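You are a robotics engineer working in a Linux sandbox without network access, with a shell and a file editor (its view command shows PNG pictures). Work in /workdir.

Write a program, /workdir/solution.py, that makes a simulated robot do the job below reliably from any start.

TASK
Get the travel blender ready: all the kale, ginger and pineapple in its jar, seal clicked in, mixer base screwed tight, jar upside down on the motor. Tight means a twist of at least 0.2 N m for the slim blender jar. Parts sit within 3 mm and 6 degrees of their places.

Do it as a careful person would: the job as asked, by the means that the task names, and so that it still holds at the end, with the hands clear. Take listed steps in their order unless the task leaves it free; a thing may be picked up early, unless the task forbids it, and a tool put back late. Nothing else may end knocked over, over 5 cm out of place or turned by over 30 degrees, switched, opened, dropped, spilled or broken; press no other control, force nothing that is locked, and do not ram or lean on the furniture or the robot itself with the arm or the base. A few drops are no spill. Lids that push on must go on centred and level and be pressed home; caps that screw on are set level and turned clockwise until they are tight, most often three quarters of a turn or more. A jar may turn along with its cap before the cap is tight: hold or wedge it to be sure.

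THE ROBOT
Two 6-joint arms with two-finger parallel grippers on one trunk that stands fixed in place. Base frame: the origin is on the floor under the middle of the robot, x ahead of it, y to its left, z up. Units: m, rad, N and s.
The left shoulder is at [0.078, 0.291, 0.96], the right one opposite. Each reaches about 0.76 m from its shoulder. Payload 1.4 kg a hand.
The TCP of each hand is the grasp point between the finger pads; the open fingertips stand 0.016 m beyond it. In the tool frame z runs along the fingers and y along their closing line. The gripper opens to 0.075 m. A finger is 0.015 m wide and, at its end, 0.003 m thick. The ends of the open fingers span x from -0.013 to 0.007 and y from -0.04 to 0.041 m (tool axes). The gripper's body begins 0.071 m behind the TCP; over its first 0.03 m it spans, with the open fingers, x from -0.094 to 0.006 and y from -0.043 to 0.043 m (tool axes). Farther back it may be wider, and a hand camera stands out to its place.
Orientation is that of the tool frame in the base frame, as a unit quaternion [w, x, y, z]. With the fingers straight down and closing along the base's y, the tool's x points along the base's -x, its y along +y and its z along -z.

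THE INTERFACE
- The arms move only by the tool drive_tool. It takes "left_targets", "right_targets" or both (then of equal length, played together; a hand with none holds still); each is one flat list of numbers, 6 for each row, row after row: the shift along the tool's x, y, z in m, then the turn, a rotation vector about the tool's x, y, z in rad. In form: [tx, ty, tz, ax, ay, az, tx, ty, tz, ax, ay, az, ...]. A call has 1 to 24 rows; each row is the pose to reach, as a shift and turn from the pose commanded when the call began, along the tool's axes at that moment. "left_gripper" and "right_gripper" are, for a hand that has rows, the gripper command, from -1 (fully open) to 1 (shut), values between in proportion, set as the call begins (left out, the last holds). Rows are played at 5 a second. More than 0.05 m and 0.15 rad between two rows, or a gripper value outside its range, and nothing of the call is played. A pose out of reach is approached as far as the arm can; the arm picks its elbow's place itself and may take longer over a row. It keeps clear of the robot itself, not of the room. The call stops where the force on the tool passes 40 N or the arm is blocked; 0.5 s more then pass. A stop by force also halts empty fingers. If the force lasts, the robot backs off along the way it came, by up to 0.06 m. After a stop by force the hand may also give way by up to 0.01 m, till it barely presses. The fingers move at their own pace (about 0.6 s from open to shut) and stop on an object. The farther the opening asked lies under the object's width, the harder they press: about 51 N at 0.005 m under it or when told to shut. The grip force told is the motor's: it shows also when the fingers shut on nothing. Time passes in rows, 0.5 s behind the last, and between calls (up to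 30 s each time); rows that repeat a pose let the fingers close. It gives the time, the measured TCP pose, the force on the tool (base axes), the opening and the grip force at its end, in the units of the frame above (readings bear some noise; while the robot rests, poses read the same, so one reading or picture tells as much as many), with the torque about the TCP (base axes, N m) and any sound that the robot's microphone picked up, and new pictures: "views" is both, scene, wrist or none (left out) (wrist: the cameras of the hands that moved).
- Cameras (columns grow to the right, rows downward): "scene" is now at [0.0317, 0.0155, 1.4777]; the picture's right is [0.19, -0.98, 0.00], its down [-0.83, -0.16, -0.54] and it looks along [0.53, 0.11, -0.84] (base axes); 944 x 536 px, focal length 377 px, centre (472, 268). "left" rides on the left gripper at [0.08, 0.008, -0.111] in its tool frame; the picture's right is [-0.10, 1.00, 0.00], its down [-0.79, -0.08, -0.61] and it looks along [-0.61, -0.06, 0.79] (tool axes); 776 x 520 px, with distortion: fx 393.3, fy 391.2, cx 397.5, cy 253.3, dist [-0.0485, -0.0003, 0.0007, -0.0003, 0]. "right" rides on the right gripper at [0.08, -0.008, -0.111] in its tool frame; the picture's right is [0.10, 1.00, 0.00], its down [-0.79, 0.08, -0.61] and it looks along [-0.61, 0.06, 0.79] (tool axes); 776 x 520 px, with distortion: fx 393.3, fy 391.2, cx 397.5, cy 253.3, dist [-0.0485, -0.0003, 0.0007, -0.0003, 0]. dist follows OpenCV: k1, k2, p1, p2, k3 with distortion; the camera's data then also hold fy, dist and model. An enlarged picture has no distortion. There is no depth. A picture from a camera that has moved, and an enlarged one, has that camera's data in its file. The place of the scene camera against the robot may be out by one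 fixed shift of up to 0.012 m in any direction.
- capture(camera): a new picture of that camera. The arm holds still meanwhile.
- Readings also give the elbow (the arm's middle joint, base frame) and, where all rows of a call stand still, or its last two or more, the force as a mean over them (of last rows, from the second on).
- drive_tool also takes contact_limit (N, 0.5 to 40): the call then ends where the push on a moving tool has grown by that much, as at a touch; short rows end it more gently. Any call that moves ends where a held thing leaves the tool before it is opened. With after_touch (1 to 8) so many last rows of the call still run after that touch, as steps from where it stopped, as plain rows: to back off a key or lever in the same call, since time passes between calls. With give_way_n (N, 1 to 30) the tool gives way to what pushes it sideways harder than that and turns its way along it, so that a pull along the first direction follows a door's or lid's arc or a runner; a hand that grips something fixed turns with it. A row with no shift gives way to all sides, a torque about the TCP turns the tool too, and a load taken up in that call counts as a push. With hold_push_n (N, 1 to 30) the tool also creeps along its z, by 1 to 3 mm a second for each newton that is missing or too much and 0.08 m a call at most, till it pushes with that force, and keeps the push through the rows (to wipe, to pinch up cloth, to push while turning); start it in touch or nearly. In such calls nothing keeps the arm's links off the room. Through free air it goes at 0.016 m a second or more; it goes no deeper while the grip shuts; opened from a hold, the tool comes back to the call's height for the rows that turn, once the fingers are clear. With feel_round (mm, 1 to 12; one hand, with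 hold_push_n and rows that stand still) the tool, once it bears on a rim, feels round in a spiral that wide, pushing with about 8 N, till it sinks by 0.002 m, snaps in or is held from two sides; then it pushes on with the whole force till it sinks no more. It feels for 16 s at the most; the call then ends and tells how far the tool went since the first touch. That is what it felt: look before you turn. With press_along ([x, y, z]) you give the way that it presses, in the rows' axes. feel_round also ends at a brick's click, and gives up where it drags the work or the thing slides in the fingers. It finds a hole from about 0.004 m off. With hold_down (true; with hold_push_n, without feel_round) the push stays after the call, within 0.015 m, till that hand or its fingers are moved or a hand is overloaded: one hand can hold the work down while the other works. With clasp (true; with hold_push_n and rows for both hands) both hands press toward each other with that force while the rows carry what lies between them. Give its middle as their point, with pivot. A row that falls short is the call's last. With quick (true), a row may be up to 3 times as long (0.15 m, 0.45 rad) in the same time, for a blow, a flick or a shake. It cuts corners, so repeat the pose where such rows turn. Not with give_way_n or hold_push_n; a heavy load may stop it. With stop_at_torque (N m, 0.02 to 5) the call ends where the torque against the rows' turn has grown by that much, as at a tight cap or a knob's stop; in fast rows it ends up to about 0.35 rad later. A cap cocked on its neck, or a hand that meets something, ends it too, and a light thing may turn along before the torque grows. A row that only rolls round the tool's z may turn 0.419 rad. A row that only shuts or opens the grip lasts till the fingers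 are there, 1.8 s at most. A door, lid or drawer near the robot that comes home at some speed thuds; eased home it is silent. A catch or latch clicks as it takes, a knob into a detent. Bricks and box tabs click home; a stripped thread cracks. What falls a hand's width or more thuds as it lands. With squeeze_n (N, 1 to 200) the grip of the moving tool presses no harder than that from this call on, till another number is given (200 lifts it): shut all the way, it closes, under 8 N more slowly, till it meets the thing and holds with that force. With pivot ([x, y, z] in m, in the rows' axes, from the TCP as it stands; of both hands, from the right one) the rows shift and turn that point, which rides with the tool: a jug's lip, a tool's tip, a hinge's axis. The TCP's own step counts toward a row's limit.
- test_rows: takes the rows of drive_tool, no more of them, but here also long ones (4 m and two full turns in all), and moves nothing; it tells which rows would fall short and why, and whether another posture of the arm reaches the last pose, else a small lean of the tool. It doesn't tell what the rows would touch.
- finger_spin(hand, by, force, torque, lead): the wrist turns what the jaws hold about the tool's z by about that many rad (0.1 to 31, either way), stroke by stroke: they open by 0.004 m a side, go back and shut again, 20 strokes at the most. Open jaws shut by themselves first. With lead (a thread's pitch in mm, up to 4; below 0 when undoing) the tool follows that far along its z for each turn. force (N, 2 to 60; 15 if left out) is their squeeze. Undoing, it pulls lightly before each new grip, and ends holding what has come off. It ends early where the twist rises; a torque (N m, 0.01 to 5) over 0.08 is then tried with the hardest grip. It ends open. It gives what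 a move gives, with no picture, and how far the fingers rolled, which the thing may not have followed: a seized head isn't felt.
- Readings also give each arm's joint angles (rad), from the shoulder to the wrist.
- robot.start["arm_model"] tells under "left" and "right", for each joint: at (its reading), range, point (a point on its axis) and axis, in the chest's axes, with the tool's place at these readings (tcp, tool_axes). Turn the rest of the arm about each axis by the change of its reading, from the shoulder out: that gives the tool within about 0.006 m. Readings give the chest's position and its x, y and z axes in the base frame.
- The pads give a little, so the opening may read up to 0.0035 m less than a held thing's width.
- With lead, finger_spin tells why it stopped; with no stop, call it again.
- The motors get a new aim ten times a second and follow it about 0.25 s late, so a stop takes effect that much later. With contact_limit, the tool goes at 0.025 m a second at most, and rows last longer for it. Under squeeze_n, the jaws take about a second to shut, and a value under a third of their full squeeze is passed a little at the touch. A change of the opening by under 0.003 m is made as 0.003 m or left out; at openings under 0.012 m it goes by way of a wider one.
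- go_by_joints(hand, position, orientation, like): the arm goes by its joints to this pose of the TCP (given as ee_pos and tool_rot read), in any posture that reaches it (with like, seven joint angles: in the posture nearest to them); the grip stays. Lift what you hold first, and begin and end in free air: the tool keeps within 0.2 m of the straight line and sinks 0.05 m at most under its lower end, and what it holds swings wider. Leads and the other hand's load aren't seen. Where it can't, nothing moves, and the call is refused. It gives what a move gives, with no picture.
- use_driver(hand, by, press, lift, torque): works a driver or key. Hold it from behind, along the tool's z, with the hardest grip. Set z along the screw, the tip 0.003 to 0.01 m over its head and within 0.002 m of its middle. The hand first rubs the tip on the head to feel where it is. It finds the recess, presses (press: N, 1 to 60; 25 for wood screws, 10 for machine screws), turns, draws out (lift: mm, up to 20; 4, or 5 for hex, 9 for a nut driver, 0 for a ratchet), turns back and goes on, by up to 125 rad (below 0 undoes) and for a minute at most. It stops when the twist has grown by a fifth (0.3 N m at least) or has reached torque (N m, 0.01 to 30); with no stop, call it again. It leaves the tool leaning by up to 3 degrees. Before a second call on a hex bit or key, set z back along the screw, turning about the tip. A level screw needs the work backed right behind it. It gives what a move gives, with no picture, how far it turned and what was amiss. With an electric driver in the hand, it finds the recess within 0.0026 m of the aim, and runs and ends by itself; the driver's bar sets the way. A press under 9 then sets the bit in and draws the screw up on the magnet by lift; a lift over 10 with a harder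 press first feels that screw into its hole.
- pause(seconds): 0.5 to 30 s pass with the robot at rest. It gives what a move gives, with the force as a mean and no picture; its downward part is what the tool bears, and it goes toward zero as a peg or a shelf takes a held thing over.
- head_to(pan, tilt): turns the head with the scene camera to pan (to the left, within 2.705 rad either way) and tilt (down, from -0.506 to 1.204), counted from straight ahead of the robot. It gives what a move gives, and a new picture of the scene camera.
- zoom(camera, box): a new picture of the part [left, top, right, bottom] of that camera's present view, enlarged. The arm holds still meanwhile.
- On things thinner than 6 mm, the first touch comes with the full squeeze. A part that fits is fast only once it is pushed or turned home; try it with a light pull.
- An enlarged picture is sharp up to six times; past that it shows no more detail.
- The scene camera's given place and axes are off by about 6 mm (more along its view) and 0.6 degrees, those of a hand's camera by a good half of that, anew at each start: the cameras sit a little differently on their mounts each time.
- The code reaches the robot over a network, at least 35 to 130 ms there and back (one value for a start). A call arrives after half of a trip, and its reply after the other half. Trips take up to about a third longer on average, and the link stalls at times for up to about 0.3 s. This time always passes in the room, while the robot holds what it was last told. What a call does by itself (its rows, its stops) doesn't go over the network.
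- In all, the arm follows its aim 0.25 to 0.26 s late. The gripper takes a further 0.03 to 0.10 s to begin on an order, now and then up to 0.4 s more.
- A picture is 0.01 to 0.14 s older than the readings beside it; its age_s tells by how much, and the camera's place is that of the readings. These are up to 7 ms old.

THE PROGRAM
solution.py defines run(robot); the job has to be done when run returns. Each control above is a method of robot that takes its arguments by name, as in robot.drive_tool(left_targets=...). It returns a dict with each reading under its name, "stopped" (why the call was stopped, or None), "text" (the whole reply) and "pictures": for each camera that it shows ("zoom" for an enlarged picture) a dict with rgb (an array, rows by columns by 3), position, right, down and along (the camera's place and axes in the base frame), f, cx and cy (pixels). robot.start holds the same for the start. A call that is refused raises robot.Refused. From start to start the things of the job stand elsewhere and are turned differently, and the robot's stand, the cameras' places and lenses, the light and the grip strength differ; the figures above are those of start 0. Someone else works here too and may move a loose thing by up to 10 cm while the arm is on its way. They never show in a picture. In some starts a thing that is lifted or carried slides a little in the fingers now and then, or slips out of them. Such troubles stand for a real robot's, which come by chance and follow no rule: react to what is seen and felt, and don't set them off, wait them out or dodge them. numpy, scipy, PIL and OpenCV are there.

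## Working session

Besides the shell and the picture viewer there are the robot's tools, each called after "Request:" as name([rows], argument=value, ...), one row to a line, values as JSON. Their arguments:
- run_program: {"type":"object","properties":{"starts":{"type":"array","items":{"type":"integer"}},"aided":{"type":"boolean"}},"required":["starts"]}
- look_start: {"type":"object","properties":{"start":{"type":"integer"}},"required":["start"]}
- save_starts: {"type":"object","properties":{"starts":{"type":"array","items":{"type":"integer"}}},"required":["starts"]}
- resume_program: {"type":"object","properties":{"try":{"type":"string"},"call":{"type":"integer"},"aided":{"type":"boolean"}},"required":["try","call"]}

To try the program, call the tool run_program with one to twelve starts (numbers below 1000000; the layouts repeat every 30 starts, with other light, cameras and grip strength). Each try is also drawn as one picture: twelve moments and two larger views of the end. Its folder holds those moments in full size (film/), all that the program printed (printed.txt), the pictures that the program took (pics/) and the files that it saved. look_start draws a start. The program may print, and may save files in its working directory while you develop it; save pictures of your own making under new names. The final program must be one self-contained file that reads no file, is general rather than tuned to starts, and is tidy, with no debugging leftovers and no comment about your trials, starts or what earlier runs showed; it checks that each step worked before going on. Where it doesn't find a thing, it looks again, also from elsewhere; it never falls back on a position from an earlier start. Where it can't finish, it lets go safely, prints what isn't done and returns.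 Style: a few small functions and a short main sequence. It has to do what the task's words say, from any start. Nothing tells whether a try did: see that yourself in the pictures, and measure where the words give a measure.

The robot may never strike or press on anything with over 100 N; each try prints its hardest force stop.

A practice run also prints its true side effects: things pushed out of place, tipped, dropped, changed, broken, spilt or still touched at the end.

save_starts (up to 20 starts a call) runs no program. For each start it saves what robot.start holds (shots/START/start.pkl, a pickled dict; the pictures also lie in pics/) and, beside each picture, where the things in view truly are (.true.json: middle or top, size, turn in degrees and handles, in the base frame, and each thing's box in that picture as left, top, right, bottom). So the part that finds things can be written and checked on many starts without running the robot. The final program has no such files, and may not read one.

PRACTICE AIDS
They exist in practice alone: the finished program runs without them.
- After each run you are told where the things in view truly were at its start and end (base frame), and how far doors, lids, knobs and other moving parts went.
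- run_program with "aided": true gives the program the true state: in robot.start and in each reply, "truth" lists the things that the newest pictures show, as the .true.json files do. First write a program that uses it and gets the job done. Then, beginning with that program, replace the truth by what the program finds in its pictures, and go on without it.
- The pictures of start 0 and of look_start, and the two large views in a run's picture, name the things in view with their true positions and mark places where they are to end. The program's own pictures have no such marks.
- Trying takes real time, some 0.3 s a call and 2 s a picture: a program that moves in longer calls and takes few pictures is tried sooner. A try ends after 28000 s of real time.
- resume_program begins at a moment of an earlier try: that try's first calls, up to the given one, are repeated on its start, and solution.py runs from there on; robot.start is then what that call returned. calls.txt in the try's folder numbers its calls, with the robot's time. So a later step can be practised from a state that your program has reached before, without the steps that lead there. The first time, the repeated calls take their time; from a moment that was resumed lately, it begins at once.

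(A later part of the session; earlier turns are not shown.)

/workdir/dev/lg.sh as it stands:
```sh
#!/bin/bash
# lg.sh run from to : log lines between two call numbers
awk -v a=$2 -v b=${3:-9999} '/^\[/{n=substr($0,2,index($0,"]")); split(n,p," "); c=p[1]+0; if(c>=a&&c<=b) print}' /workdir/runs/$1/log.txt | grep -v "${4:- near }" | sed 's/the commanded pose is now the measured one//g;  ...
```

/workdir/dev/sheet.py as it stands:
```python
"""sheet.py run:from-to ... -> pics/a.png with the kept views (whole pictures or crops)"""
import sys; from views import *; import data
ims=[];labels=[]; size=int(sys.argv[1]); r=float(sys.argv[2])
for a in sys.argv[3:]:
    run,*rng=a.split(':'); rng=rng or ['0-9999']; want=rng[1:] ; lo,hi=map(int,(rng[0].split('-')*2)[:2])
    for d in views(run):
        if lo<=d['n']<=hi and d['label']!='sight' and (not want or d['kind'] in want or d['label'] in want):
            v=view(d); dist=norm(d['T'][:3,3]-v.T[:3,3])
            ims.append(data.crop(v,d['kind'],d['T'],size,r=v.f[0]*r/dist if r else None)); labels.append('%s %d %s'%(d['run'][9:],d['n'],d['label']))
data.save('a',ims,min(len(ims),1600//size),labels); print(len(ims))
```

Request:
run_program(starts=[300,301,302,303,304,305,306,307,308,314], aided=true)

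```text
start 300: the program ran to its end; ended at 712 s after 481 calls; force stops 0; side effects: none; picture: runs/058_start300/film.png
truly, at the start (base frame, m): small mixer base middle [0.503, -0.086, 0.758], turned 124.0 degrees; pineapple cube middle [0.374, 0.366, 0.752], turned 120.0 degrees; pineapple cube middle [0.477, 0.26, 0.752], turned 31.0 degrees; pineapple cube middle [0.412, -0.046, 0.752], turned 93.0 degrees; ginger nub middle [0.382, 0.032, 0.751], turned -90.0 degrees; kale wad middle [0.469, 0.066, 0.752], turned 38.0 degrees; kale wad middle [0.346, -0.004, 0.752], turned 98.0 degrees; kale wad middle [0.294, 0.064, 0.752], turned 127.0 degrees; seal ring middle [0.714, -0.105, 0.757], turned -28.0 degrees; slim blender jar middle [0.678, 0.04, 0.817], turned 115.0 degrees; small chopping board middle [0.339, 0.219, 0.746], turned -45.0 degrees; travel blender motor middle [0.548, 0.138, 0.791], turned -45.0 degrees; ginger shot pack middle [0.244, 0.477, 0.758], turned 43.0 degrees
truly, at the end (base frame, m): small mixer base middle [0.549, 0.138, 0.84], turned 102.0 degrees; pineapple cube middle [0.55, 0.151, 0.955], turned -93.0 degrees; pineapple cube middle [0.547, 0.151, 0.932], turned 164.0 degrees; pineapple cube middle [0.548, 0.15, 0.885], turned 7.0 degrees; ginger nub middle [0.534, 0.143, 0.908], turned -8.0 degrees; kale wad middle [0.558, 0.142, 0.863], turned -114.0 degrees; kale wad middle [0.557, 0.149, 0.909], turned 164.0 degrees; kale wad middle [0.553, 0.124, 0.91], turned -15.0 degrees; seal ring middle [0.549, 0.138, 0.842], turned 89.0 degrees; slim blender jar middle [0.549, 0.138, 0.922], turned -16.0 degrees
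truly, parts that move: green mailer right lid wing turns from 90 (shut) to 0 (open) degrees: 0 at the start, 0 to 0 on the way, 0 at the end; green mailer back wall turns from 90 (shut) to 0 (open) degrees: -0 at the start, -0 to -0 on the way, -0 at the end; green mailer lid turns from 90 (shut) to 0 (open) degrees: -0 at the start, -0 to -0 on the way, -0 at the end; green mailer tuck flap turns from 90 (shut) to 0 (open) degrees: 0 at the start, 0 to 0 on the way, 0 at the end; green mailer right inner wall turns from 90 (shut) to 0 (open) degrees: 0 at the start, 0 to 0 on the way, 0 at the end; green mailer right wall top turns from 90 (shut) to 0 (open) degrees: 0 at the start, 0 to 0 on the way, 0 at the end; green mailer right outer wall turns from 90 (shut) to 0 (open) degrees: 0 at the start, 0 to 0 on the way, 0 at the end; green mailer right back ear turns from 90 (shut) to 0 (open) degrees: 0 at the start, 0 to 0 on the way, 0 at the end
cpu 107 rss 333 MB

start 301: the program ran to its end; ended at 682 s after 487 calls; force stops 0; side effects: none; picture: runs/058_start301/film.png
truly, at the start (base frame, m): small mixer base middle [0.476, -0.107, 0.758], turned -106.0 degrees; pineapple cube middle [0.281, 0.048, 0.752], turned -73.0 degrees; pineapple cube middle [0.462, 0.0, 0.752], turned -144.0 degrees; pineapple cube middle [0.535, 0.245, 0.752], turned 115.0 degrees; ginger nub middle [0.464, 0.261, 0.751], turned -83.0 degrees; kale wad middle [0.422, 0.088, 0.752], turned 57.0 degrees; kale wad middle [0.357, 0.022, 0.752], turned 75.0 degrees; kale wad middle [0.441, 0.314, 0.752], turned 129.0 degrees; seal ring middle [0.735, -0.055, 0.757], turned -45.0 degrees; slim blender jar middle [0.609, 0.024, 0.817], turned 110.0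 degrees; ginger shot pack middle [0.244, 0.477, 0.758], turned 43.0 degrees; green mailer right lid wing middle [0.151, 0.541, 0.741], turned to 0.0 degrees (shut 90.0, open 0.0); green mailer lid middle [0.083, 0.606, 0.741], turned to -0.0 degrees (shut 90.0, open 0.0); green mailer tuck flap middle [0.134, 0.657, 0.741], turned to 0.0 degrees (shut 90.0, open 0.0); green mailer back wall middle [0.03, 0.553, 0.741], turned to -0.0 degrees (shut 90.0, open 0.0); leaflet middle [0.257, 0.78, 0.873], turned -45.0 degrees
truly, at the end (base frame, m): small mixer base middle [0.549, 0.138, 0.84], turned 6.0 degrees; pineapple cube middle [0.559, 0.136, 0.947], turned 166.0 degrees; pineapple cube middle [0.551, 0.148, 0.865], turned 160.0 degrees; pineapple cube middle [0.557, 0.149, 0.888], turned -43.0 degrees; ginger nub middle [0.554, 0.153, 0.933], turned 144.0 degrees; kale wad middle [0.539, 0.149, 0.911], turned 31.0 degrees; kale wad middle [0.562, 0.141, 0.911], turned 146.0 degrees; kale wad middle [0.543, 0.128, 0.929], turned 0.0 degrees; seal ring middle [0.549, 0.138, 0.842], turned -27.0 degrees; slim blender jar middle [0.549, 0.138, 0.922], turned -134.0 degrees
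truly, parts that move: green mailer right lid wing turns from 90 (shut) to 0 (open) degrees: 0 at the start, 0 to 0 on the way, 0 at the end; green mailer lid turns from 90 (shut) to 0 (open) degrees: -0 at the start, -0 to -0 on the way, -0 at the end; green mailer tuck flap turns from 90 (shut) to 0 (open) degrees: 0 at the start, 0 to 0 on the way, 0 at the end; green mailer back wall turns from 90 (shut) to 0 (open) degrees: -0 at the start, -0 to -0 on the way, -0 at the end; green mailer right inner wall turns from 90 (shut) to 0 (open) degrees: 0 at the start, 0 to 0 on the way, 0 at the end
cpu 105 rss 343 MB

start 302: the program ran to its end; ended at 1158 s after 686 calls; force stops 0; side effects: tb jar on the floor; tb pineapple1 on the floor; tb ginger on the floor; tb kale1 on the floor; tb kale3 on the floor; picture: runs/058_start302/film.png
truly, at the start (base frame, m): small mixer base middle [0.399, 0.115, 0.758], turned 58.0 degrees; pineapple cube middle [0.462, 0.303, 0.752], turned -144.0 degrees; pineapple cube middle [0.395, -0.006, 0.752], turned 71.0 degrees; pineapple cube middle [0.634, 0.114, 0.752], turned 177.0 degrees; ginger nub middle [0.555, -0.002, 0.751], turned 91.0 degrees; kale wad middle [0.264, 0.431, 0.752], turned -174.0 degrees; kale wad middle [0.272, 0.086, 0.752], turned 51.0 degrees; kale wad middle [0.376, 0.338, 0.752], turned -30.0 degrees; seal ring middle [0.532, -0.086, 0.757], turned -38.0 degrees; slim blender jar middle [0.597, 0.055, 0.817], turned 122.0 degrees; small chopping board middle [0.304, 0.255, 0.746], turned -45.0 degrees; travel blender motor middle [0.513, 0.173, 0.791], turned -45.0 degrees; drying rest middle [0.532, -0.086, 0.747], turned -38.0 degrees; leaflet middle [0.706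, 0.366, 0.873], turned -31.0 degrees
truly, at the end (base frame, m): 
truly, parts that move: green mailer right back ear turns from 90 (shut) to 0 (open) degrees: 0 at the start, 0 to 0 on the way, 0 at the end; green mailer right lid wing turns from 90 (shut) to 0 (open) degrees: 0 at the start, 0 to 0 on the way, 0 at the end; green mailer lid turns from 90 (shut) to 0 (open) degrees: -0 at the start, -0 to -0 on the way, -0 at the end; green mailer tuck flap turns from 90 (shut) to 0 (open) degrees: 0 at the start, 0 to 0 on the way, 0 at the end; green mailer right inner wall turns from 90 (shut) to 0 (open) degrees: 0 at the start, 0 to 0 on the way, 0 at the end; green mailer right wall top turns from 90 (shut) to 0 (open) degrees: 0 at the start, 0 to 0 on the way, 0 at the end
  ! close_on call 271 the fingers did not close on the ring
  ! close_on call 292 the fingers did not close on the ring
  ! hand_over call 512 there is no free way for the right arm
  ! seat call 602 the blender did not go home
  ! fetch call 625 there is no room to take the blender
  ! fetch call 637 there is no room to take the blender
  ! fetch call 649 there is no room to take the blender
  ! fetch call 661 there is no room to take the blender
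  ! fetch call 673 there is no room to take the blender
  ! fetch call 685 there is no room to take the blender
Not done: setting the jar on the motor.
cpu 293 rss 347 MB

start 303: the program ran to its end; ended at 686 s after 511 calls; force stops 0; side effects: none; picture: runs/058_start303/film.png
truly, at the start (base frame, m): small mixer base middle [0.49, 0.01, 0.758], turned 35.0 degrees; pineapple cube middle [0.274, 0.294, 0.764], turned -68.0 degrees; pineapple cube middle [0.424, 0.384, 0.752], turned 151.0 degrees; pineapple cube middle [0.427, 0.054, 0.752], turned 9.0 degrees; ginger nub middle [0.488, 0.359, 0.751], turned 168.0 degrees; kale wad middle [0.311, 0.144, 0.752], turned 3.0 degrees; kale wad middle [0.281, 0.443, 0.752], turned 167.0 degrees; kale wad middle [0.383, 0.103, 0.752], turned -86.0 degrees; seal ring middle [0.679, -0.023, 0.757], turned -45.0 degrees; slim blender jar middle [0.577, 0.061, 0.817], turned 148.0 degrees; small chopping board middle [0.341, 0.274, 0.746], turned -47.0 degrees; ginger shot pack middle [0.244, 0.548, 0.758], turned 43.0 degrees; travel blender motor middle [0.548, 0.209, 0.791], turned -45.0 degrees; green mailer right lid wing middle [0.151, 0.611, 0.741], turned to 0.0 degrees (shut 90.0, open 0.0)
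truly, at the end (base frame, m): small mixer base middle [0.549, 0.209, 0.84], turned -170.0 degrees; pineapple cube middle [0.553, 0.222, 0.943], turned -20.0 degrees; pineapple cube middle [0.538, 0.213, 0.896], turned -50.0 degrees; pineapple cube middle [0.554, 0.217, 0.865], turned -148.0 degrees; ginger nub middle [0.558, 0.223, 0.889], turned -28.0 degrees; kale wad middle [0.547, 0.223, 0.918], turned -97.0 degrees; kale wad middle [0.56, 0.202, 0.922], turned -68.0 degrees; kale wad middle [0.558, 0.2, 0.898], turned 37.0 degrees; seal ring middle [0.549, 0.209, 0.842], turned 167.0 degrees; slim blender jar middle [0.549, 0.209, 0.922], turned -11.0 degrees
truly, parts that move: green mailer right lid wing turns from 90 (shut) to 0 (open) degrees: 0 at the start, 0 to 0 on the way, 0 at the end; green mailer right outer wall turns from 90 (shut) to 0 (open) degrees: 0 at the start, 0 to 0 on the way, 0 at the end; green mailer right back ear turns from 90 (shut) to 0 (open) degrees: 0 at the start, 0 to 0 on the way, 0 at the end; green mailer lid turns from 90 (shut) to 0 (open) degrees: -0 at the start, -0 to -0 on the way, -0 at the end; green mailer right inner wall turns from 90 (shut) to 0 (open) degrees: 0 at the start, 0 to 0 on the way, 0 at the end
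cpu 101 rss 337 MB

start 304: the program ran to its end; ended at 648 s after 473 calls; force stops 0; side effects: none; picture: runs/058_start304/film.png
truly, at the start (base frame, m): small mixer base middle [0.538, -0.158, 0.758], turned 85.0 degrees; pineapple cube middle [0.364, -0.053, 0.752], turned -117.0 degrees; pineapple cube middle [0.327, 0.325, 0.752], turned -35.0 degrees; pineapple cube middle [0.453, 0.228, 0.752], turned 82.0 degrees; ginger nub middle [0.691, -0.066, 0.751], turned 128.0 degrees; kale wad middle [0.474, -0.011, 0.752], turned -35.0 degrees; kale wad middle [0.378, 0.266, 0.752], turned -25.0 degrees; kale wad middle [0.287, 0.036, 0.752], turned -34.0 degrees; seal ring middle [0.728, -0.184, 0.757], turned -44.0 degrees; slim blender jar middle [0.637, -0.017, 0.817], turned 163.0 degrees; small chopping board middle [0.339, 0.148, 0.746], turned -45.0 degrees; ginger shot pack middle [0.244, 0.407, 0.758], turned 43.0 degrees; travel blender motor middle [0.548, 0.067, 0.791], turned -45.0 degrees
truly, at the end (base frame, m): small mixer base middle [0.549, 0.067, 0.84], turned -2.0 degrees; pineapple cube middle [0.561, 0.064, 0.906], turned 95.0 degrees; pineapple cube middle [0.555, 0.076, 0.948], turned 146.0 degrees; pineapple cube middle [0.537, 0.072, 0.905], turned -106.0 degrees; ginger nub middle [0.557, 0.078, 0.861], turned -100.0 degrees; kale wad middle [0.553, 0.079, 0.884], turned -31.0 degrees; kale wad middle [0.536, 0.07, 0.928], turned 146.0 degrees; kale wad middle [0.557, 0.057, 0.928], turned -89.0 degrees; seal ring middle [0.549, 0.067, 0.842], turned -131.0 degrees; slim blender jar middle [0.549, 0.067, 0.922], turned 3.0 degrees
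truly, parts that move: green mailer back wall turns from 90 (shut) to 0 (open) degrees: -0 at the start, -0 to -0 on the way, -0 at the end; green mailer lid turns from 90 (shut) to 0 (open) degrees: -0 at the start, -0 to -0 on the way, -0 at the end; green mailer tuck flap turns from 90 (shut) to 0 (open) degrees: 0 at the start, 0 to 0 on the way, 0 at the end; green mailer right inner wall turns from 90 (shut) to 0 (open) degrees: 0 at the start, 0 to 0 on the way, 0 at the end; green mailer right lid wing turns from 90 (shut) to 0 (open) degrees: 0 at the start, 0 to 0 on the way, 0 at the end; green mailer right back ear turns from 90 (shut) to 0 (open) degrees: 0 at the start, 0 to 0 on the way, 0 at the end; green mailer right wall top turns from 90 (shut) to 0 (open) degrees: 0 at the start, 0 to 0 on the way, 0 at the end; green mailer right outer wall turns from 90 (shut) to 0 (open) degrees: 0 at the start, 0 to 0 on the way, 0 at the end
cpu 106 rss 346 MB

start 305: the program ran to its end; ended at 314 s after 227 calls; force stops 0; side effects: none; picture: runs/058_start305/film.png
truly, at the start (base frame, m): small mixer base middle [0.55, -0.031, 0.758], turned -137.0 degrees; pineapple cube middle [0.269, 0.375, 0.752], turned 65.0 degrees; pineapple cube middle [0.319, 0.184, 0.764], turned -54.0 degrees; pineapple cube middle [0.457, 0.048, 0.752], turned 149.0 degrees; ginger nub middle [0.472, -0.05, 0.751], turned -136.0 degrees; kale wad middle [0.482, 0.284, 0.752], turned -81.0 degrees; kale wad middle [0.438, 0.33, 0.752], turned 24.0 degrees; kale wad middle [0.291, 0.1, 0.752], turned -99.0 degrees; seal ring middle [0.569, -0.161, 0.757], turned -24.0 degrees; slim blender jar middle [0.65, -0.015, 0.817], turned 130.0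 degrees; small chopping board middle [0.348, 0.212, 0.746], turned -47.0 degrees; travel blender motor middle [0.548, 0.138, 0.791], turned -45.0 degrees; drying rest middle [0.569, -0.161, 0.747], turned -24.0 degrees; ginger shot pack middle [0.244, 0.477, 0.758], turned 43.0 degrees
truly, at the end (base frame, m): small mixer base middle [0.55, -0.031, 0.758], turned -137.0 degrees; pineapple cube middle [0.409, 0.194, 0.768], turned -57.0 degrees; pineapple cube middle [0.427, 0.184, 0.788], turned 41.0 degrees; pineapple cube middle [0.411, 0.189, 0.837], turned -157.0 degrees; ginger nub middle [0.472, -0.05, 0.751], turned -136.0 degrees; kale wad middle [0.429, 0.201, 0.819], turned -10.0 degrees; kale wad middle [0.422, 0.178, 0.813], turned 8.0 degrees; kale wad middle [0.415, 0.205, 0.796], turned 31.0 degrees; seal ring middle [0.569, -0.161, 0.757], turned -24.0 degrees; slim blender jar middle [0.421, 0.192, 0.829], turned 137.0 degrees
truly, parts that move: green mailer right lid wing turns from 90 (shut) to 0 (open) degrees: 0 at the start, 0 to 0 on the way, 0 at the end; green mailer back wall turns from 90 (shut) to 0 (open) degrees: -0 at the start, -0 to -0 on the way, -0 at the end; green mailer lid turns from 90 (shut) to 0 (open) degrees: -0 at the start, -0 to -0 on the way, -0 at the end; green mailer tuck flap turns from 90 (shut) to 0 (open) degrees: 0 at the start, 0 to 0 on the way, 0 at the end; green mailer right inner wall turns from 90 (shut) to 0 (open) degrees: 0 at the start, 0 to 0 on the way, 0 at the end
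  ! grasp call 184 there is no free way for the right arm
  ! grasp call 190 there is no free way for the right arm
  ! grasp call 196 there is no free way for the right arm
  ! grasp call 202 there is no free way for the right arm
  ! grasp call 208 there is no free way for the right arm
  ! grasp call 214 there is no free way for the right arm
  ! grasp call 220 there is no free way for the right arm
  ! grasp call 226 there is no free way for the right arm
Not done: filling the jar, clicking the seal in, screwing the base tight, setting the jar on the motor.
cpu 93 rss 347 MB

start 306: the program ran to its end; ended at 846 s after 604 calls; force stops 0; side effects: none; picture: runs/058_start306/film.png
truly, at the start (base frame, m): small mixer base middle [0.309, -0.044, 0.758], turned 104.0 degrees; pineapple cube middle [0.39, -0.021, 0.752], turned -119.0 degrees; pineapple cube middle [0.267, 0.024, 0.752], turned 68.0 degrees; pineapple cube middle [0.422, 0.052, 0.752], turned 159.0 degrees; ginger nub middle [0.509, -0.062, 0.751], turned 107.0 degrees; kale wad middle [0.386, 0.272, 0.752], turned -5.0 degrees; kale wad middle [0.473, -0.004, 0.752], turned 11.0 degrees; kale wad middle [0.581, 0.143, 0.752], turned -106.0 degrees; seal ring middle [0.58, -0.211, 0.757], turned -16.0 degrees; slim blender jar middle [0.588, 0.008, 0.817], turned 141.0 degrees; ginger shot pack middle [0.209, 0.442, 0.758], turned 43.0 degrees; leaflet middle [0.222, 0.745, 0.873], turned -45.0 degrees; drying rest middle [0.58, -0.211, 0.747], turned -16.0 degrees; small chopping board middle [0.304, 0.184, 0.746], turned -45.0 degrees; travel blender motor middle [0.513, 0.103, 0.791], turned -45.0 degrees
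truly, at the end (base frame, m): small mixer base middle [0.512, 0.102, 0.84], turned -161.0 degrees; pineapple cube middle [0.513, 0.112, 0.935], turned 0.0 degrees; pineapple cube middle [0.513, 0.09, 0.957], turned 16.0 degrees; pineapple cube middle [0.51, 0.09, 0.898], turned -107.0 degrees; ginger nub middle [0.515, 0.118, 0.909], turned -125.0 degrees; kale wad middle [0.515, 0.116, 0.966], turned 86.0 degrees; kale wad middle [0.52, 0.113, 0.888], turned -133.0 degrees; kale wad middle [0.515, 0.112, 0.863], turned -90.0 degrees; seal ring middle [0.512, 0.102, 0.842], turned 170.0 degrees; slim blender jar middle [0.512, 0.102, 0.922], turned 8.0 degrees
truly, parts that move: green mailer right lid wing turns from 90 (shut) to 0 (open) degrees: 0 at the start, 0 to 0 on the way, 0 at the end; green mailer right back ear turns from 90 (shut) to 0 (open) degrees: 0 at the start, 0 to 0 on the way, 0 at the end; green mailer right inner wall turns from 90 (shut) to 0 (open) degrees: 0 at the start, 0 to 0 on the way, 0 at the end; green mailer right wall top turns from 90 (shut) to 0 (open) degrees: 0 at the start, 0 to 0 on the way, 0 at the end; green mailer right outer wall turns from 90 (shut) to 0 (open) degrees: 0 at the start, 0 to 0 on the way, 0 at the end
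  ! close_on call 276 the fingers did not close on the ring
  ! close_on call 295 the fingers did not close on the ring
  ! close_on call 315 the fingers did not close on the ring
  ! close_on call 333 the fingers did not close on the ring
  ! close_on call 352 the fingers did not close on the ring
  ! close_on call 370 the fingers did not close on the ring
cpu 143 rss 347 MB

start 307: the program ran to its end; ended at 823 s after 540 calls; force stops 0; side effects: none; picture: runs/058_start307/film.png
truly, at the start (base frame, m): small mixer base middle [0.314, 0.059, 0.758], turned -159.0 degrees; pineapple cube middle [0.457, 0.296, 0.752], turned 44.0 degrees; pineapple cube middle [0.46, 0.021, 0.752], turned -172.0 degrees; pineapple cube middle [0.517, -0.046, 0.752], turned 23.0 degrees; ginger nub middle [0.28, 0.123, 0.751], turned 67.0 degrees; kale wad middle [0.368, 0.346, 0.752], turned -167.0 degrees; kale wad middle [0.493, 0.241, 0.752], turned 14.0 degrees; kale wad middle [0.321, 0.391, 0.752], turned 176.0 degrees; seal ring middle [0.72, -0.119, 0.757], turned -32.0 degrees; slim blender jar middle [0.637, 0.018, 0.817], turned 164.0 degrees; small chopping board middle [0.339, 0.219, 0.746], turned -45.0 degrees; travel blender motor middle [0.548, 0.138, 0.791], turned -45.0 degrees; ginger shot pack middle [0.244, 0.477, 0.758], turned 43.0 degrees; leaflet middle [0.658, 0.355, 0.873], turned -60.0 degrees
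truly, at the end (base frame, m): small mixer base middle [0.548, 0.137, 0.84], turned -88.0 degrees; pineapple cube middle [0.538, 0.139, 0.911], turned 49.0 degrees; pineapple cube middle [0.536, 0.139, 0.886], turned -131.0 degrees; pineapple cube middle [0.553, 0.141, 0.865], turned -133.0 degrees; ginger nub middle [0.536, 0.127, 0.932], turned 46.0 degrees; kale wad middle [0.56, 0.13, 0.914], turned 54.0 degrees; kale wad middle [0.562, 0.138, 0.89], turned 64.0 degrees; kale wad middle [0.556, 0.15, 0.932], turned -33.0 degrees; seal ring middle [0.548, 0.137, 0.842], turned 106.0 degrees; slim blender jar middle [0.548, 0.137, 0.922], turned -29.0 degrees
truly, parts that move: green mailer right lid wing turns from 90 (shut) to 0 (open) degrees: 0 at the start, 0 to 0 on the way, 0 at the end; green mailer back wall turns from 90 (shut) to 0 (open) degrees: -0 at the start, -0 to -0 on the way, -0 at the end; green mailer lid turns from 90 (shut) to 0 (open) degrees: -0 at the start, -0 to -0 on the way, -0 at the end; green mailer tuck flap turns from 90 (shut) to 0 (open) degrees: 0 at the start, 0 to 0 on the way, 0 at the end; green mailer right inner wall turns from 90 (shut) to 0 (open) degrees: 0 at the start, 0 to 0 on the way, 0 at the end; green mailer right wall top turns from 90 (shut) to 0 (open) degrees: 0 at the start, 0 to 0 on the way, 0 at the end; green mailer right outer wall turns from 90 (shut) to 0 (open) degrees: 0 at the start, 0 to 0 on the way, 0 at the end; green mailer right back ear turns from 90 (shut) to 0 (open) degrees: 0 at the start, 0 to 0 on the way, 0 at the end
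  ! grasp call 340 the jar is not where it was seen
  ! grasp call 371 the jar is not where it was seen
cpu 135 rss 341 MB

start 308: the program ran to its end; ended at 774 s after 530 calls; force stops 0; side effects: none; picture: runs/058_start308/film.png
truly, at the start (base frame, m): small mixer base middle [0.496, 0.317, 0.758], turned 173.0 degrees; pineapple cube middle [0.247, 0.262, 0.764], turned -69.0 degrees; pineapple cube middle [0.291, 0.086, 0.752], turned 70.0 degrees; pineapple cube middle [0.392, -0.012, 0.752], turned -41.0 degrees; ginger nub middle [0.528, 0.015, 0.751], turned 43.0 degrees; kale wad middle [0.245, 0.426, 0.752], turned 100.0 degrees; kale wad middle [0.394, 0.326, 0.752], turned -92.0 degrees; kale wad middle [0.363, 0.245, 0.764], turned -68.0 degrees; seal ring middle [0.689, -0.046, 0.757], turned -12.0 degrees; slim blender jar middle [0.614, 0.207, 0.817], turned 135.0 degrees; small chopping board middle [0.313, 0.241, 0.746], turned -48.0 degrees; travel blender motor middle [0.513, 0.173, 0.791], turned -45.0 degrees; ginger shot pack middle [0.209, 0.513, 0.758], turned 43.0 degrees; leaflet middle [0.684, 0.361, 0.873], turned -44.0 degrees; green mailer right back ear middle [0.07, 0.512, 0.741], turned to 0.0 degrees (shut 90.0, open 0.0); green mailer right lid wing middle [0.115, 0.576, 0.741], turned to 0.0 degrees (shut 90.0, open 0.0)
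truly, at the end (base frame, m): small mixer base middle [0.513, 0.173, 0.84], turned 25.0 degrees; pineapple cube middle [0.502, 0.172, 0.943], turned -161.0 degrees; pineapple cube middle [0.516, 0.161, 0.893], turned 74.0 degrees; pineapple cube middle [0.507, 0.181, 0.866], turned -50.0 degrees; ginger nub middle [0.497, 0.177, 0.885], turned -50.0 degrees; kale wad middle [0.506, 0.161, 0.916], turned 179.0 degrees; kale wad middle [0.517, 0.187, 0.898], turned 167.0 degrees; kale wad middle [0.509, 0.186, 0.922], turned 94.0 degrees; seal ring middle [0.513, 0.173, 0.842], turned -152.0 degrees; slim blender jar middle [0.513, 0.173, 0.922], turned 15.0 degrees
truly, parts that move: green mailer right back ear turns from 90 (shut) to 0 (open) degrees: 0 at the start, 0 to 0 on the way, 0 at the end; green mailer right lid wing turns from 90 (shut) to 0 (open) degrees: 0 at the start, 0 to 0 on the way, 0 at the end; green mailer back wall turns from 90 (shut) to 0 (open) degrees: -0 at the start, -0 to -0 on the way, -0 at the end; green mailer lid turns from 90 (shut) to 0 (open) degrees: -0 at the start, -0 to -0 on the way, -0 at the end; green mailer right inner wall turns from 90 (shut) to 0 (open) degrees: 0 at the start, 0 to 0 on the way, 0 at the end; green mailer right wall top turns from 90 (shut) to 0 (open) degrees: 0 at the start, 0 to 0 on the way, 0 at the end
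  ! grasp call 104 the kale has been moved
  ! press_seal call 310 the base is not where it was seen
cpu 127 rss 333 MB

start 314: the program ran to its end; ended at 661 s after 488 calls; force stops 0; side effects: none; picture: runs/058_start314/film.png
truly, at the start (base frame, m): small mixer base middle [0.477, -0.05, 0.758], turned 128.0 degrees; pineapple cube middle [0.409, 0.091, 0.752], turned 14.0 degrees; pineapple cube middle [0.5, 0.293, 0.752], turned -158.0 degrees; pineapple cube middle [0.35, 0.208, 0.764], turned -50.0 degrees; ginger nub middle [0.547, 0.076, 0.751], turned -48.0 degrees; kale wad middle [0.366, 0.435, 0.752], turned 23.0 degrees; kale wad middle [0.289, 0.144, 0.752], turned 44.0 degrees; kale wad middle [0.478, 0.128, 0.752], turned -48.0 degrees; seal ring middle [0.676, 0.003, 0.757], turned -47.0 degrees; slim blender jar middle [0.684, 0.135, 0.817], turned 140.0 degrees; small chopping board middle [0.329, 0.274, 0.746], turned -45.0 degrees; travel blender motor middle [0.548, 0.209, 0.791], turned -45.0 degrees; ginger shot pack middle [0.244, 0.548, 0.758], turned 43.0 degrees; green mailer right outer wall middle [0.056, 0.49, 0.741], turned to 0.0 degrees (shut 90.0, open 0.0)
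truly, at the end (base frame, m): small mixer base middle [0.549, 0.209, 0.84], turned 84.0 degrees; pineapple cube middle [0.548, 0.212, 0.904], turned -156.0 degrees; pineapple cube middle [0.56, 0.211, 0.878], turned -172.0 degrees; pineapple cube middle [0.543, 0.198, 0.925], turned -31.0 degrees; ginger nub middle [0.543, 0.215, 0.86], turned 21.0 degrees; kale wad middle [0.559, 0.218, 0.928], turned 163.0 degrees; kale wad middle [0.543, 0.221, 0.947], turned 120.0 degrees; kale wad middle [0.535, 0.209, 0.88], turned -54.0 degrees; seal ring middle [0.549, 0.209, 0.842], turned -173.0 degrees; slim blender jar middle [0.549, 0.209, 0.922], turned 8.0 degrees
truly, parts that move: green mailer right outer wall turns from 90 (shut) to 0 (open) degrees: 0 at the start, 0 to 0 on the way, 0 at the end; green mailer right back ear turns from 90 (shut) to 0 (open) degrees: 0 at the start, 0 to 0 on the way, 0 at the end; green mailer right lid wing turns from 90 (shut) to 0 (open) degrees: 0 at the start, 0 to 0 on the way, 0 at the end; green mailer right front ear turns from 90 (shut) to 0 (open) degrees: -0 at the start, -0 to -0 on the way, -0 at the end; green mailer right inner wall turns from 90 (shut) to 0 (open) degrees: 0 at the start, 0 to 0 on the way, 0 at the end; green mailer right wall top turns from 90 (shut) to 0 (open) degrees: 0 at the start, 0 to 0 on the way, 0 at the end
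cpu 105 rss 342 MB
```

```bash
cd /workdir/dev; ./lg.sh 058_start302 255 300 | grep -v things | head -30; echo ...; ./lg.sh 058_start302 455 625 | head -100
```

```text
[258 375s] fit ring 0.84 moved [-0.8 0.8 0. 0.8 -0.2 -0.7] err [ 0. 1. -0.]
[258 375s] fit ring 0.84 moved [-0.6 1. -0. -4.4 0.7 6.8] err [ 0. 1. -0.]
[258 375s] fit ring 0.81 moved [-1.7 0.7 -0. -9.1 1.3 13.1] err [ 1. 1. -1.]
[258 375s] plan move the ring 1.00
[258 375s] take right ring@[ 0.525 -0.087 0.755] T[ 0.516 -0.109 0.77 ] z[ 0.12 -0.04 -0.99] 
[258 375s] grasp right ring@[ 0.525 -0.087 0.755] T[ 0.516 -0.109 0.77 ] z[ 0.12 -0.04 -0.99] 
[261 380s] fit ring 0.86 moved [ 0. 0. 0. -0.6 0.1 -0.3] err [-0. 1. 0.]
[261 380s] close_on right ring@[ 0.525 -0.087 0.755] T[ 0.515 -0.109 0.77 ] z[ 0.12 -0.04 -0.99] 
[269 390s] closed ring [ 0.1 0.7 -0.1] [-1.1 0.7 -1.3] 0.0061 tilt 0.00
[271 392s] ! close_on call 271 the fingers did not close on the ring
[271 392s] Trying again, since the fingers did not close on the ring.
[271 392s] free_hands 
[273 398s] survey 
[278 398s] fit_seal 
[278 398s] lay_seal 
[278 398s] examine_ring ring@[ 0.522 -0.087 0.755] 
[278 398s] plan look at the ring 1.10
[281 406s] fit ring 0.84 moved [ 0.8 0.9 -0. 0.5 -0.1 -0.6] err [ 0. 2. -0.]
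[281 406s] fit ring 0.84 moved [ 0.8 0.8 0. -4.6 0.8 6.8] err [ 0. 2. -0.]
[281 406s] fit ring 0.40 moved [ 0.2 -1.4 -0. 0.2 -0.2 -0.3] err [ 10. -0. -15.]
[281 406s] plan move the ring 1.00
[281 406s] take right ring@[ 0.523 -0.087 0.755] T[ 0.506 -0.103 0.77 ] z[-0.08 0.1 -0.99] 
[281 406s] grasp right ring@[ 0.523 -0.087 0.755] T[ 0.506 -0.103 0.77 ] z[-0.08 0.1 -0.99] 
[284 409s] fit ring 0.85 moved [ 0. 0. 0. -0.2 0.2 -0.3] err [-0. 2. 0.]
[284 409s] close_on right ring@[ 0.523 -0.086 0.755] T[ 0.505 -0.103 0.77 ] z[-0.08 0.1 -0.99] 
[290 417s] closed ring [-0.2 0.7 0.1] [0.2 0.9 0.6] 0.0054 tilt 0.00
[292 419s] ! close_on call 292 the fingers did not close on the ring
[292 419s] Trying again, since the fingers did not close on the ring.
[292 419s] free_hands 
[294 426s] survey 
...
[458 654s] [458] drive_tool {'stop_at_torque': 0.35} -> stopped in row 20 (left hand): the torque grew by the amount asked; 
[458 660s] stroke 1.487997100415263 
[467 671s] [467] drive_tool {'stop_at_torque': 0.35} -> stopped in row 3 (left hand): the torque grew by the amount asked; 
[467 672s] stroke 0.06901265925477755 
[468 674s] twist [-0.11, 0.15, 0.33] [0.0, -0.13, -0.28]
[469 675s] twist [-0.2, 0.12, 0.59] [0.04, -0.07, -0.49]
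[472 681s] leave right 
[473 681s] in hand blender err [-1. -0. -1.] open 0.0592 35.4
[475 683s] CHECKPOINT screw_base call 475
[475 683s] free_hands 
[477 690s] survey 
[482 690s] things plate@[ 0.525 -0.087 0.74 ] rail@[ 0.535 -0.095 0.74 ] rail@[ 0.516 -0.08 0.74 ] motor@[0.506 0.171 0.74 ] blender@[0.326 0.22 0.752]
[482 690s] mount 
[482 690s] plan reach over the motor 1.00
[482 690s] fetch left blender@[0.326 0.22 0.752] T[-0.001 -0. 0.02 ] z[0.38 0.15 0.91] 
[482 690s] plan take the blender 0.99
[482 690s] take right blender@[0.326 0.22 0.752] T[0.324 0.216 0.864] z[ 0.35 0.58 -0.74] 
[482 690s] grasp right blender@[0.326 0.22 0.752] T[0.324 0.216 0.864] z[ 0.35 0.58 -0.74] 
[485 697s] fit blender 0.26 moved [ 0. 0. 0. -2.1 -1.4 0. ] err [-1. -0. 1.]
[485 697s] close_on right blender@[0.324 0.218 0.752] T[0.322 0.215 0.864] z[ 0.35 0.58 -0.74] 
[494 707s] closed blender [ 0.7 -0.6 -0.7] [ 0.1 0.1 -0. ] 0.0592 tilt -0.00
[496 708s] in hand blender err [-1. 1. 1.] open 0.0592 40.7
[496 708s] hand_over right T[-0.001 -0. 0.02 ] z[0.38 0.15 0.91] 
[496 708s] offer right T[-0.001 -0. 0.02 ] z[0.38 0.15 0.91] 
[496 708s] plan hand the blender over 0.90
[499 713s] fit 0.35 [-0.2 -0.5 0.5 -3.5 2. 4.4]
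[499 713s] fit 0.33 [-0.3 -1.1 -0.1 -5.1 0.6 5.8]
[499 713s] fit 0.24 [-0. -1.8 0.1 -5.5 -0. 6.6]
[499 713s] hold blender [0.31 0.43 0.39 0.29]
[499 713s] hold moved 6.0 before err [-2. -0. 0.] base err [-1. -0. 1.] after err [ 3. 2. -1.] base err [ 2. 2. -0.]
[503 719s] fit 0.27 [ 0.1 0.7 -0.1 -0. -2.1 -1.3]
[503 719s] fit 0.27 [ 0.1 0.5 0.2 -0.2 -1.5 -0.8]
[503 719s] fit 0.18 [ 0.1 -1.8 0.1 -3.5 -0.4 3.2]
[503 719s] hold blender [0.23 0.36 0.32 0.26]
[503 719s] hold moved 2.5 before err [ 3. 2. -1.] base err [ 2. 2. -0.] after err [ 2. 1. -3.] base err [ 2. 1. -2.]
[504 721s] close_on left blender@[ 0.317 -0.023 0.935] T[ 0.321 -0.042 0.929] z[-0.17 -0.98 -0.07] 
[509 726s] closed blender [0.4 0.2 0.4] [0.9 0.3 1. ] 0.0592 tilt 0.00
[510 726s] in hand blender err [ 1. 1. -3.] open 0.0592 41.5
[512 730s] ! hand_over call 512 there is no free way for the right arm
[512 730s] Trying again, since there is no free way for the right arm.
[512 730s] free_hands 
[514 740s] put_down left 
[516 740s] fit 0.31 [-0.2 -0.1 -0. -1. 0.8 -0.5]
[516 740s] fit 0.24 [ 0.9 2.1 -0.7 5.1 -1. 5.4]
[516 740s] fit 0.21 [ 0.4 8.6 -0.3 -10.6 -0.8 14.8]
[516 740s] hold blender [0.5 0.55 0.41 0.3 ]
[516 740s] hold moved 2.0 before err [ 2. 1. -1.] base err [ 2. 2. -2.] after err [2. 2. 0.] base err [ 2. 2. -0.]
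[516 740s] plan put the blender down 0.98
[516 740s] set_down left T[0.233 0.15 0.9 ] z[-0.1 -0.39 -0.91] 
[521 756s] set down [ 5.218 -1.653 -7.179]
[521 756s] leave left 
[522 756s] in hand blender err [ 2. 3. -4.] open 0.059 39.8
[524 759s] survey 
[530 763s] things plate@[ 0.525 -0.087 0.74 ] rail@[ 0.535 -0.095 0.74 ] rail@[ 0.516 -0.08 0.74 ] motor@[0.506 0.171 0.74 ] blender@[0.255 0.15 0.74 ]
[530 763s] mount 
[530 763s] plan reach over the motor 1.00
[530 763s] fetch left blender@[0.255 0.15 0.74 ] T[-0.001 -0. 0.02 ] z[0.4 0.04 0.91] 
[530 763s] plan take the blender 0.99
[530 763s] take right blender@[0.255 0.15 0.74 ] T[0.257 0.147 0.855] z[-0.41 0.53 -0.74] 
[530 763s] grasp right blender@[0.255 0.15 0.74 ] T[0.257 0.147 0.855] z[-0.41 0.53 -0.74] 
[533 775s] fit blender 0.24 moved [ 0. 0. 0. -0.5 0.4 0. ] err [ 12. 10. -22.]
[533 775s] close_on right blender@[0.254 0.151 0.74 ] T[0.256 0.147 0.855] z[-0.41 0.53 -0.74] 
[542 784s] closed blender [-0.5 0.4 0.2] [-0.9 -0.1 0.1] 0.0584 tilt 0.00
[544 786s] in hand blender err [ 7. -5. -22.] open 0.0584 40.8
[544 786s] hand_over right T[-0.001 -0. 0.02 ] z[0.4 0.04 0.91] 
[544 786s] offer right T[-0.001 -0. 0.02 ] z[0.4 0.04 0.91] 
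[544 786s] plan hand the blender over 0.89
[548 794s] fit 0.16 [ -1. -7. 1.1 -11.4 3. 13.6]
[548 794s] fit 0.17 [ 0.1 8.9 -0.1 -9.2 2.1 7.6]
[548 794s] fit 0.12 [-0.3 22.9 0.1 2.1 0.4 0.3]
[548 794s] hold blender [-0.03 0.01 0.06 0.11]
[548 794s] hold moved 0.0 before err [-10. 19. 15.] base err [ 3. -133. -44.] after err [-10. 19. 15.] base err [ 3. -133. -44.]
[552 799s] fit 0.17 [ -1.1 -9.5 0.9 -13.6 1.5 16.3]
[552 799s] fit 0.15 [ 0. 8.1 -0.2 -8.4 1.7 7.2]
[552 799s] fit 0.13 [-0.4 23.5 -0. 3. 0.2 -1.6]
[552 799s] hold blender [-0.04 0.11 0.07 0.11]
[552 799s] hold moved 0.0 before err [-9. 18. 16.] base err [ 2. -133. -44.] after err [-9. 18. 16.] base err [ 2. -133. -44.]
[553 802s] close_on left blender@[ 0.312 -0.054 0.963] T[ 0.315 -0.072 0.955] z[-0.21 -0.97 -0.08] 
[557 806s] closed blender [-0.2 0.1 -0.9] [-0.6 -0.4 0.2] 0.0581 tilt 0.00
[558 806s] in hand blender err [-9. 18. 16.] open 0.0584 39.7
[562 817s] in hand blender err [-10. 17. 17.] open 0.0581 40.6
[565 822s] fit motor 0.25 moved [ 0. 0. 0. 0. -0. 0.] err [0. 1. 1.]
[565 822s] seat left T[0.506 0.171 0.999] z[ 0. -0. -1.] 
[567 822s] fit 0.17 [-0.1 8. 0.3 1. -1.6 1.9]
[567 822s] fit 0.10 [ 1.6 7.6 -0.8 9.2 -1. 16.1]
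[567 822s] fit 0.11 [ -0.5 -40. -0.2 32.2 0.5 -30. ]
[567 822s] hold blender [-0.01 0.06 0.03 0.1 ]
[567 822s] hold moved 0.0 before err [16. 1. 20.] base err [ 18. -1. -144.] after err [16. 1. 20.] base err [ 18. -1. -144.]
[572 833s] seat [ 6.665 -1.043 14.859]
[575 834s] fit 0.14 [ 1. 8.3 -0.3 4. 0.6 4.9]
[575 834s] fit 0.10 [ 2.1 3.8 -0.9 13.1 -2.1 17.5]
[575 834s] fit 0.11 [ -0.5 -41.6 0. 38.6 1.4 -30.8]
[575 834s] hold blender [0. 0.08 0.12 0.11]
[575 834s] hold moved 0.0 before err [23. -2. 22.] base err [ 18. -0. -140.] after err [23. -2. 22.] base err [ 18. -0. -140.]
[583 847s] seat [ 8.064 -1.119 18.601]
[586 848s] fit 0.09 [ 0.8 11.5 -0.3 -0. -1.3 1.3]
[586 848s] fit 0.11 [ 1.5 14.4 -0.6 4.6 0.2 7.7]
[586 848s] fit 0.12 [ -1.8 -43.2 -0.1 41.7 1.7 -38.3]
[586 848s] hold blender [-0.02 0.01 0.07 0.12]
[586 848s] hold moved 0.0 before err [31. -3. 22.] base err [ 16. 1. -140.] after err [31. -3. 22.] base err [ 16. 1. -140.]
```

View /workdir/runs/058_start302/film.png

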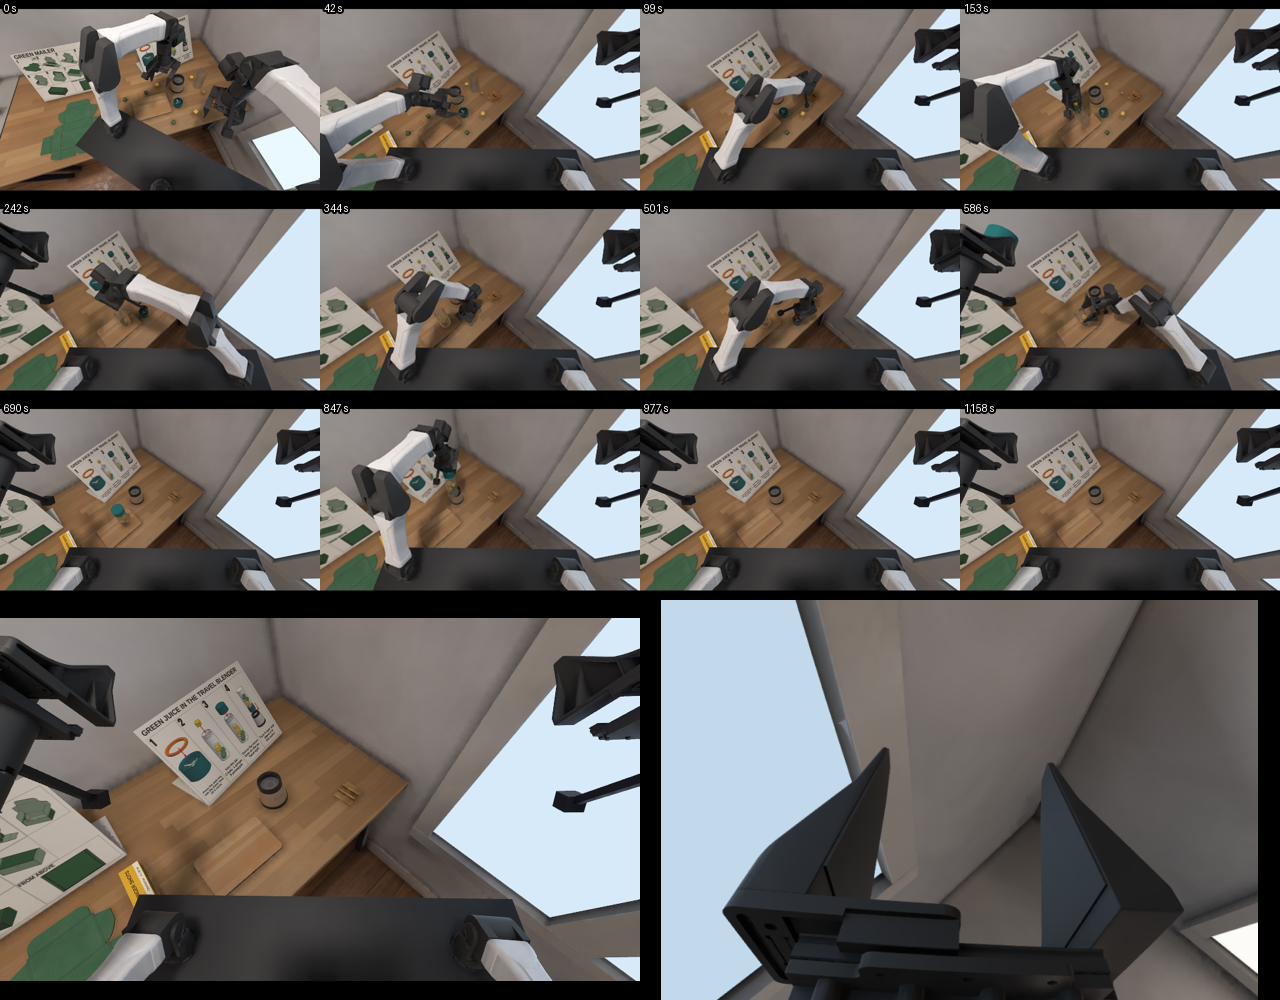

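```bash
cd /workdir/dev; ./lg.sh 058_start302 594 626 | grep -v "fit 0"; python3 sheet.py 300 0.12 058_start302:485-560:blender; ls ../runs/058_start302/pics | grep -E "^5(2|3)[0-9].*png" | tr '\n' ' '
```

```text
[601 870s] seat [ 5.572 -0.917 19.932]
[602 871s] ! seat call 602 the blender did not go home
[602 871s] Trying again, since the blender did not go home.
[602 871s] free_hands 
[603 873s] put_down left 
[605 873s] hold blender [0.01 0.04 0.11 0.06]
[605 873s] hold moved 0.0 before err [43. -4. 19.] base err [ 17. -1. -140.] after err [43. -4. 19.] base err [ 17. -1. -140.]
[605 873s] plan put the blender down 0.99
[605 873s] set_down left T[0.232 0.119 0.894] z[-0.22 -0.34 -0.91] 
[610 891s] set down [ 2.488 0.31 -0.111]
[610 891s] leave left 
[611 891s] in hand blender err [-21. -34. 17.] open 0.0578 39.2
[612 891s] [612] drive_tool {'squeeze_n': 200, 'left_gripper': -1.0} -> None heard: thud
[613 892s] [613] drive_tool {} -> None heard: thud, thud, thud
[613 894s] survey 
[622 913s] fit blender 0.03 moved [-0. 0. 1. 0.9 5.8 0. ] err [390. 221. 712.]
[622 913s] fit blender 0.06 moved [ 0. 0. -1.5 -0.6 -4.5 0. ] err [409. 285. 712.]
[622 913s] fit blender 0.06 moved [ 0. 0. -0.8 -1.4 -2.8 0. ] err [409. 285. 712.]
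[622 913s] fit blender 0.03 moved [ 0. 0. -2. -5. -3.7 0. ] err [373. 207. 712.]
[625 929s] fit blender 0.34 moved [ 0. -0. -5.7 7.6 20.7 0. ] err [494. 384. 712.]
[625 929s] things plate@[ 0.525 -0.087 0.74 ] rail@[ 0.535 -0.095 0.74 ] rail@[ 0.516 -0.08 0.74 ] motor@[0.506 0.171 0.74 ] blender@[0.662 0.267 0.77 ]
[625 929s] mount 
[625 929s] plan reach over the motor 1.00
[625 929s] fetch left blender@[0.662 0.267 0.77 ] T[-0.001 -0. 0.02 ] z[0.38 0.15 0.91] 
[625 929s] plan take the blender -2.27
[625 929s] ! fetch call 625 there is no room to take the blender
[625 929s] Trying again, since there is no room to take the blender.
[625 929s] free_hands 
[626 938s] survey 
21
524_scene.png 525_zoom.png 526_zoom.png 527_zoom.png 528_zoom.png 530_right.png 531_zoom.png 
```

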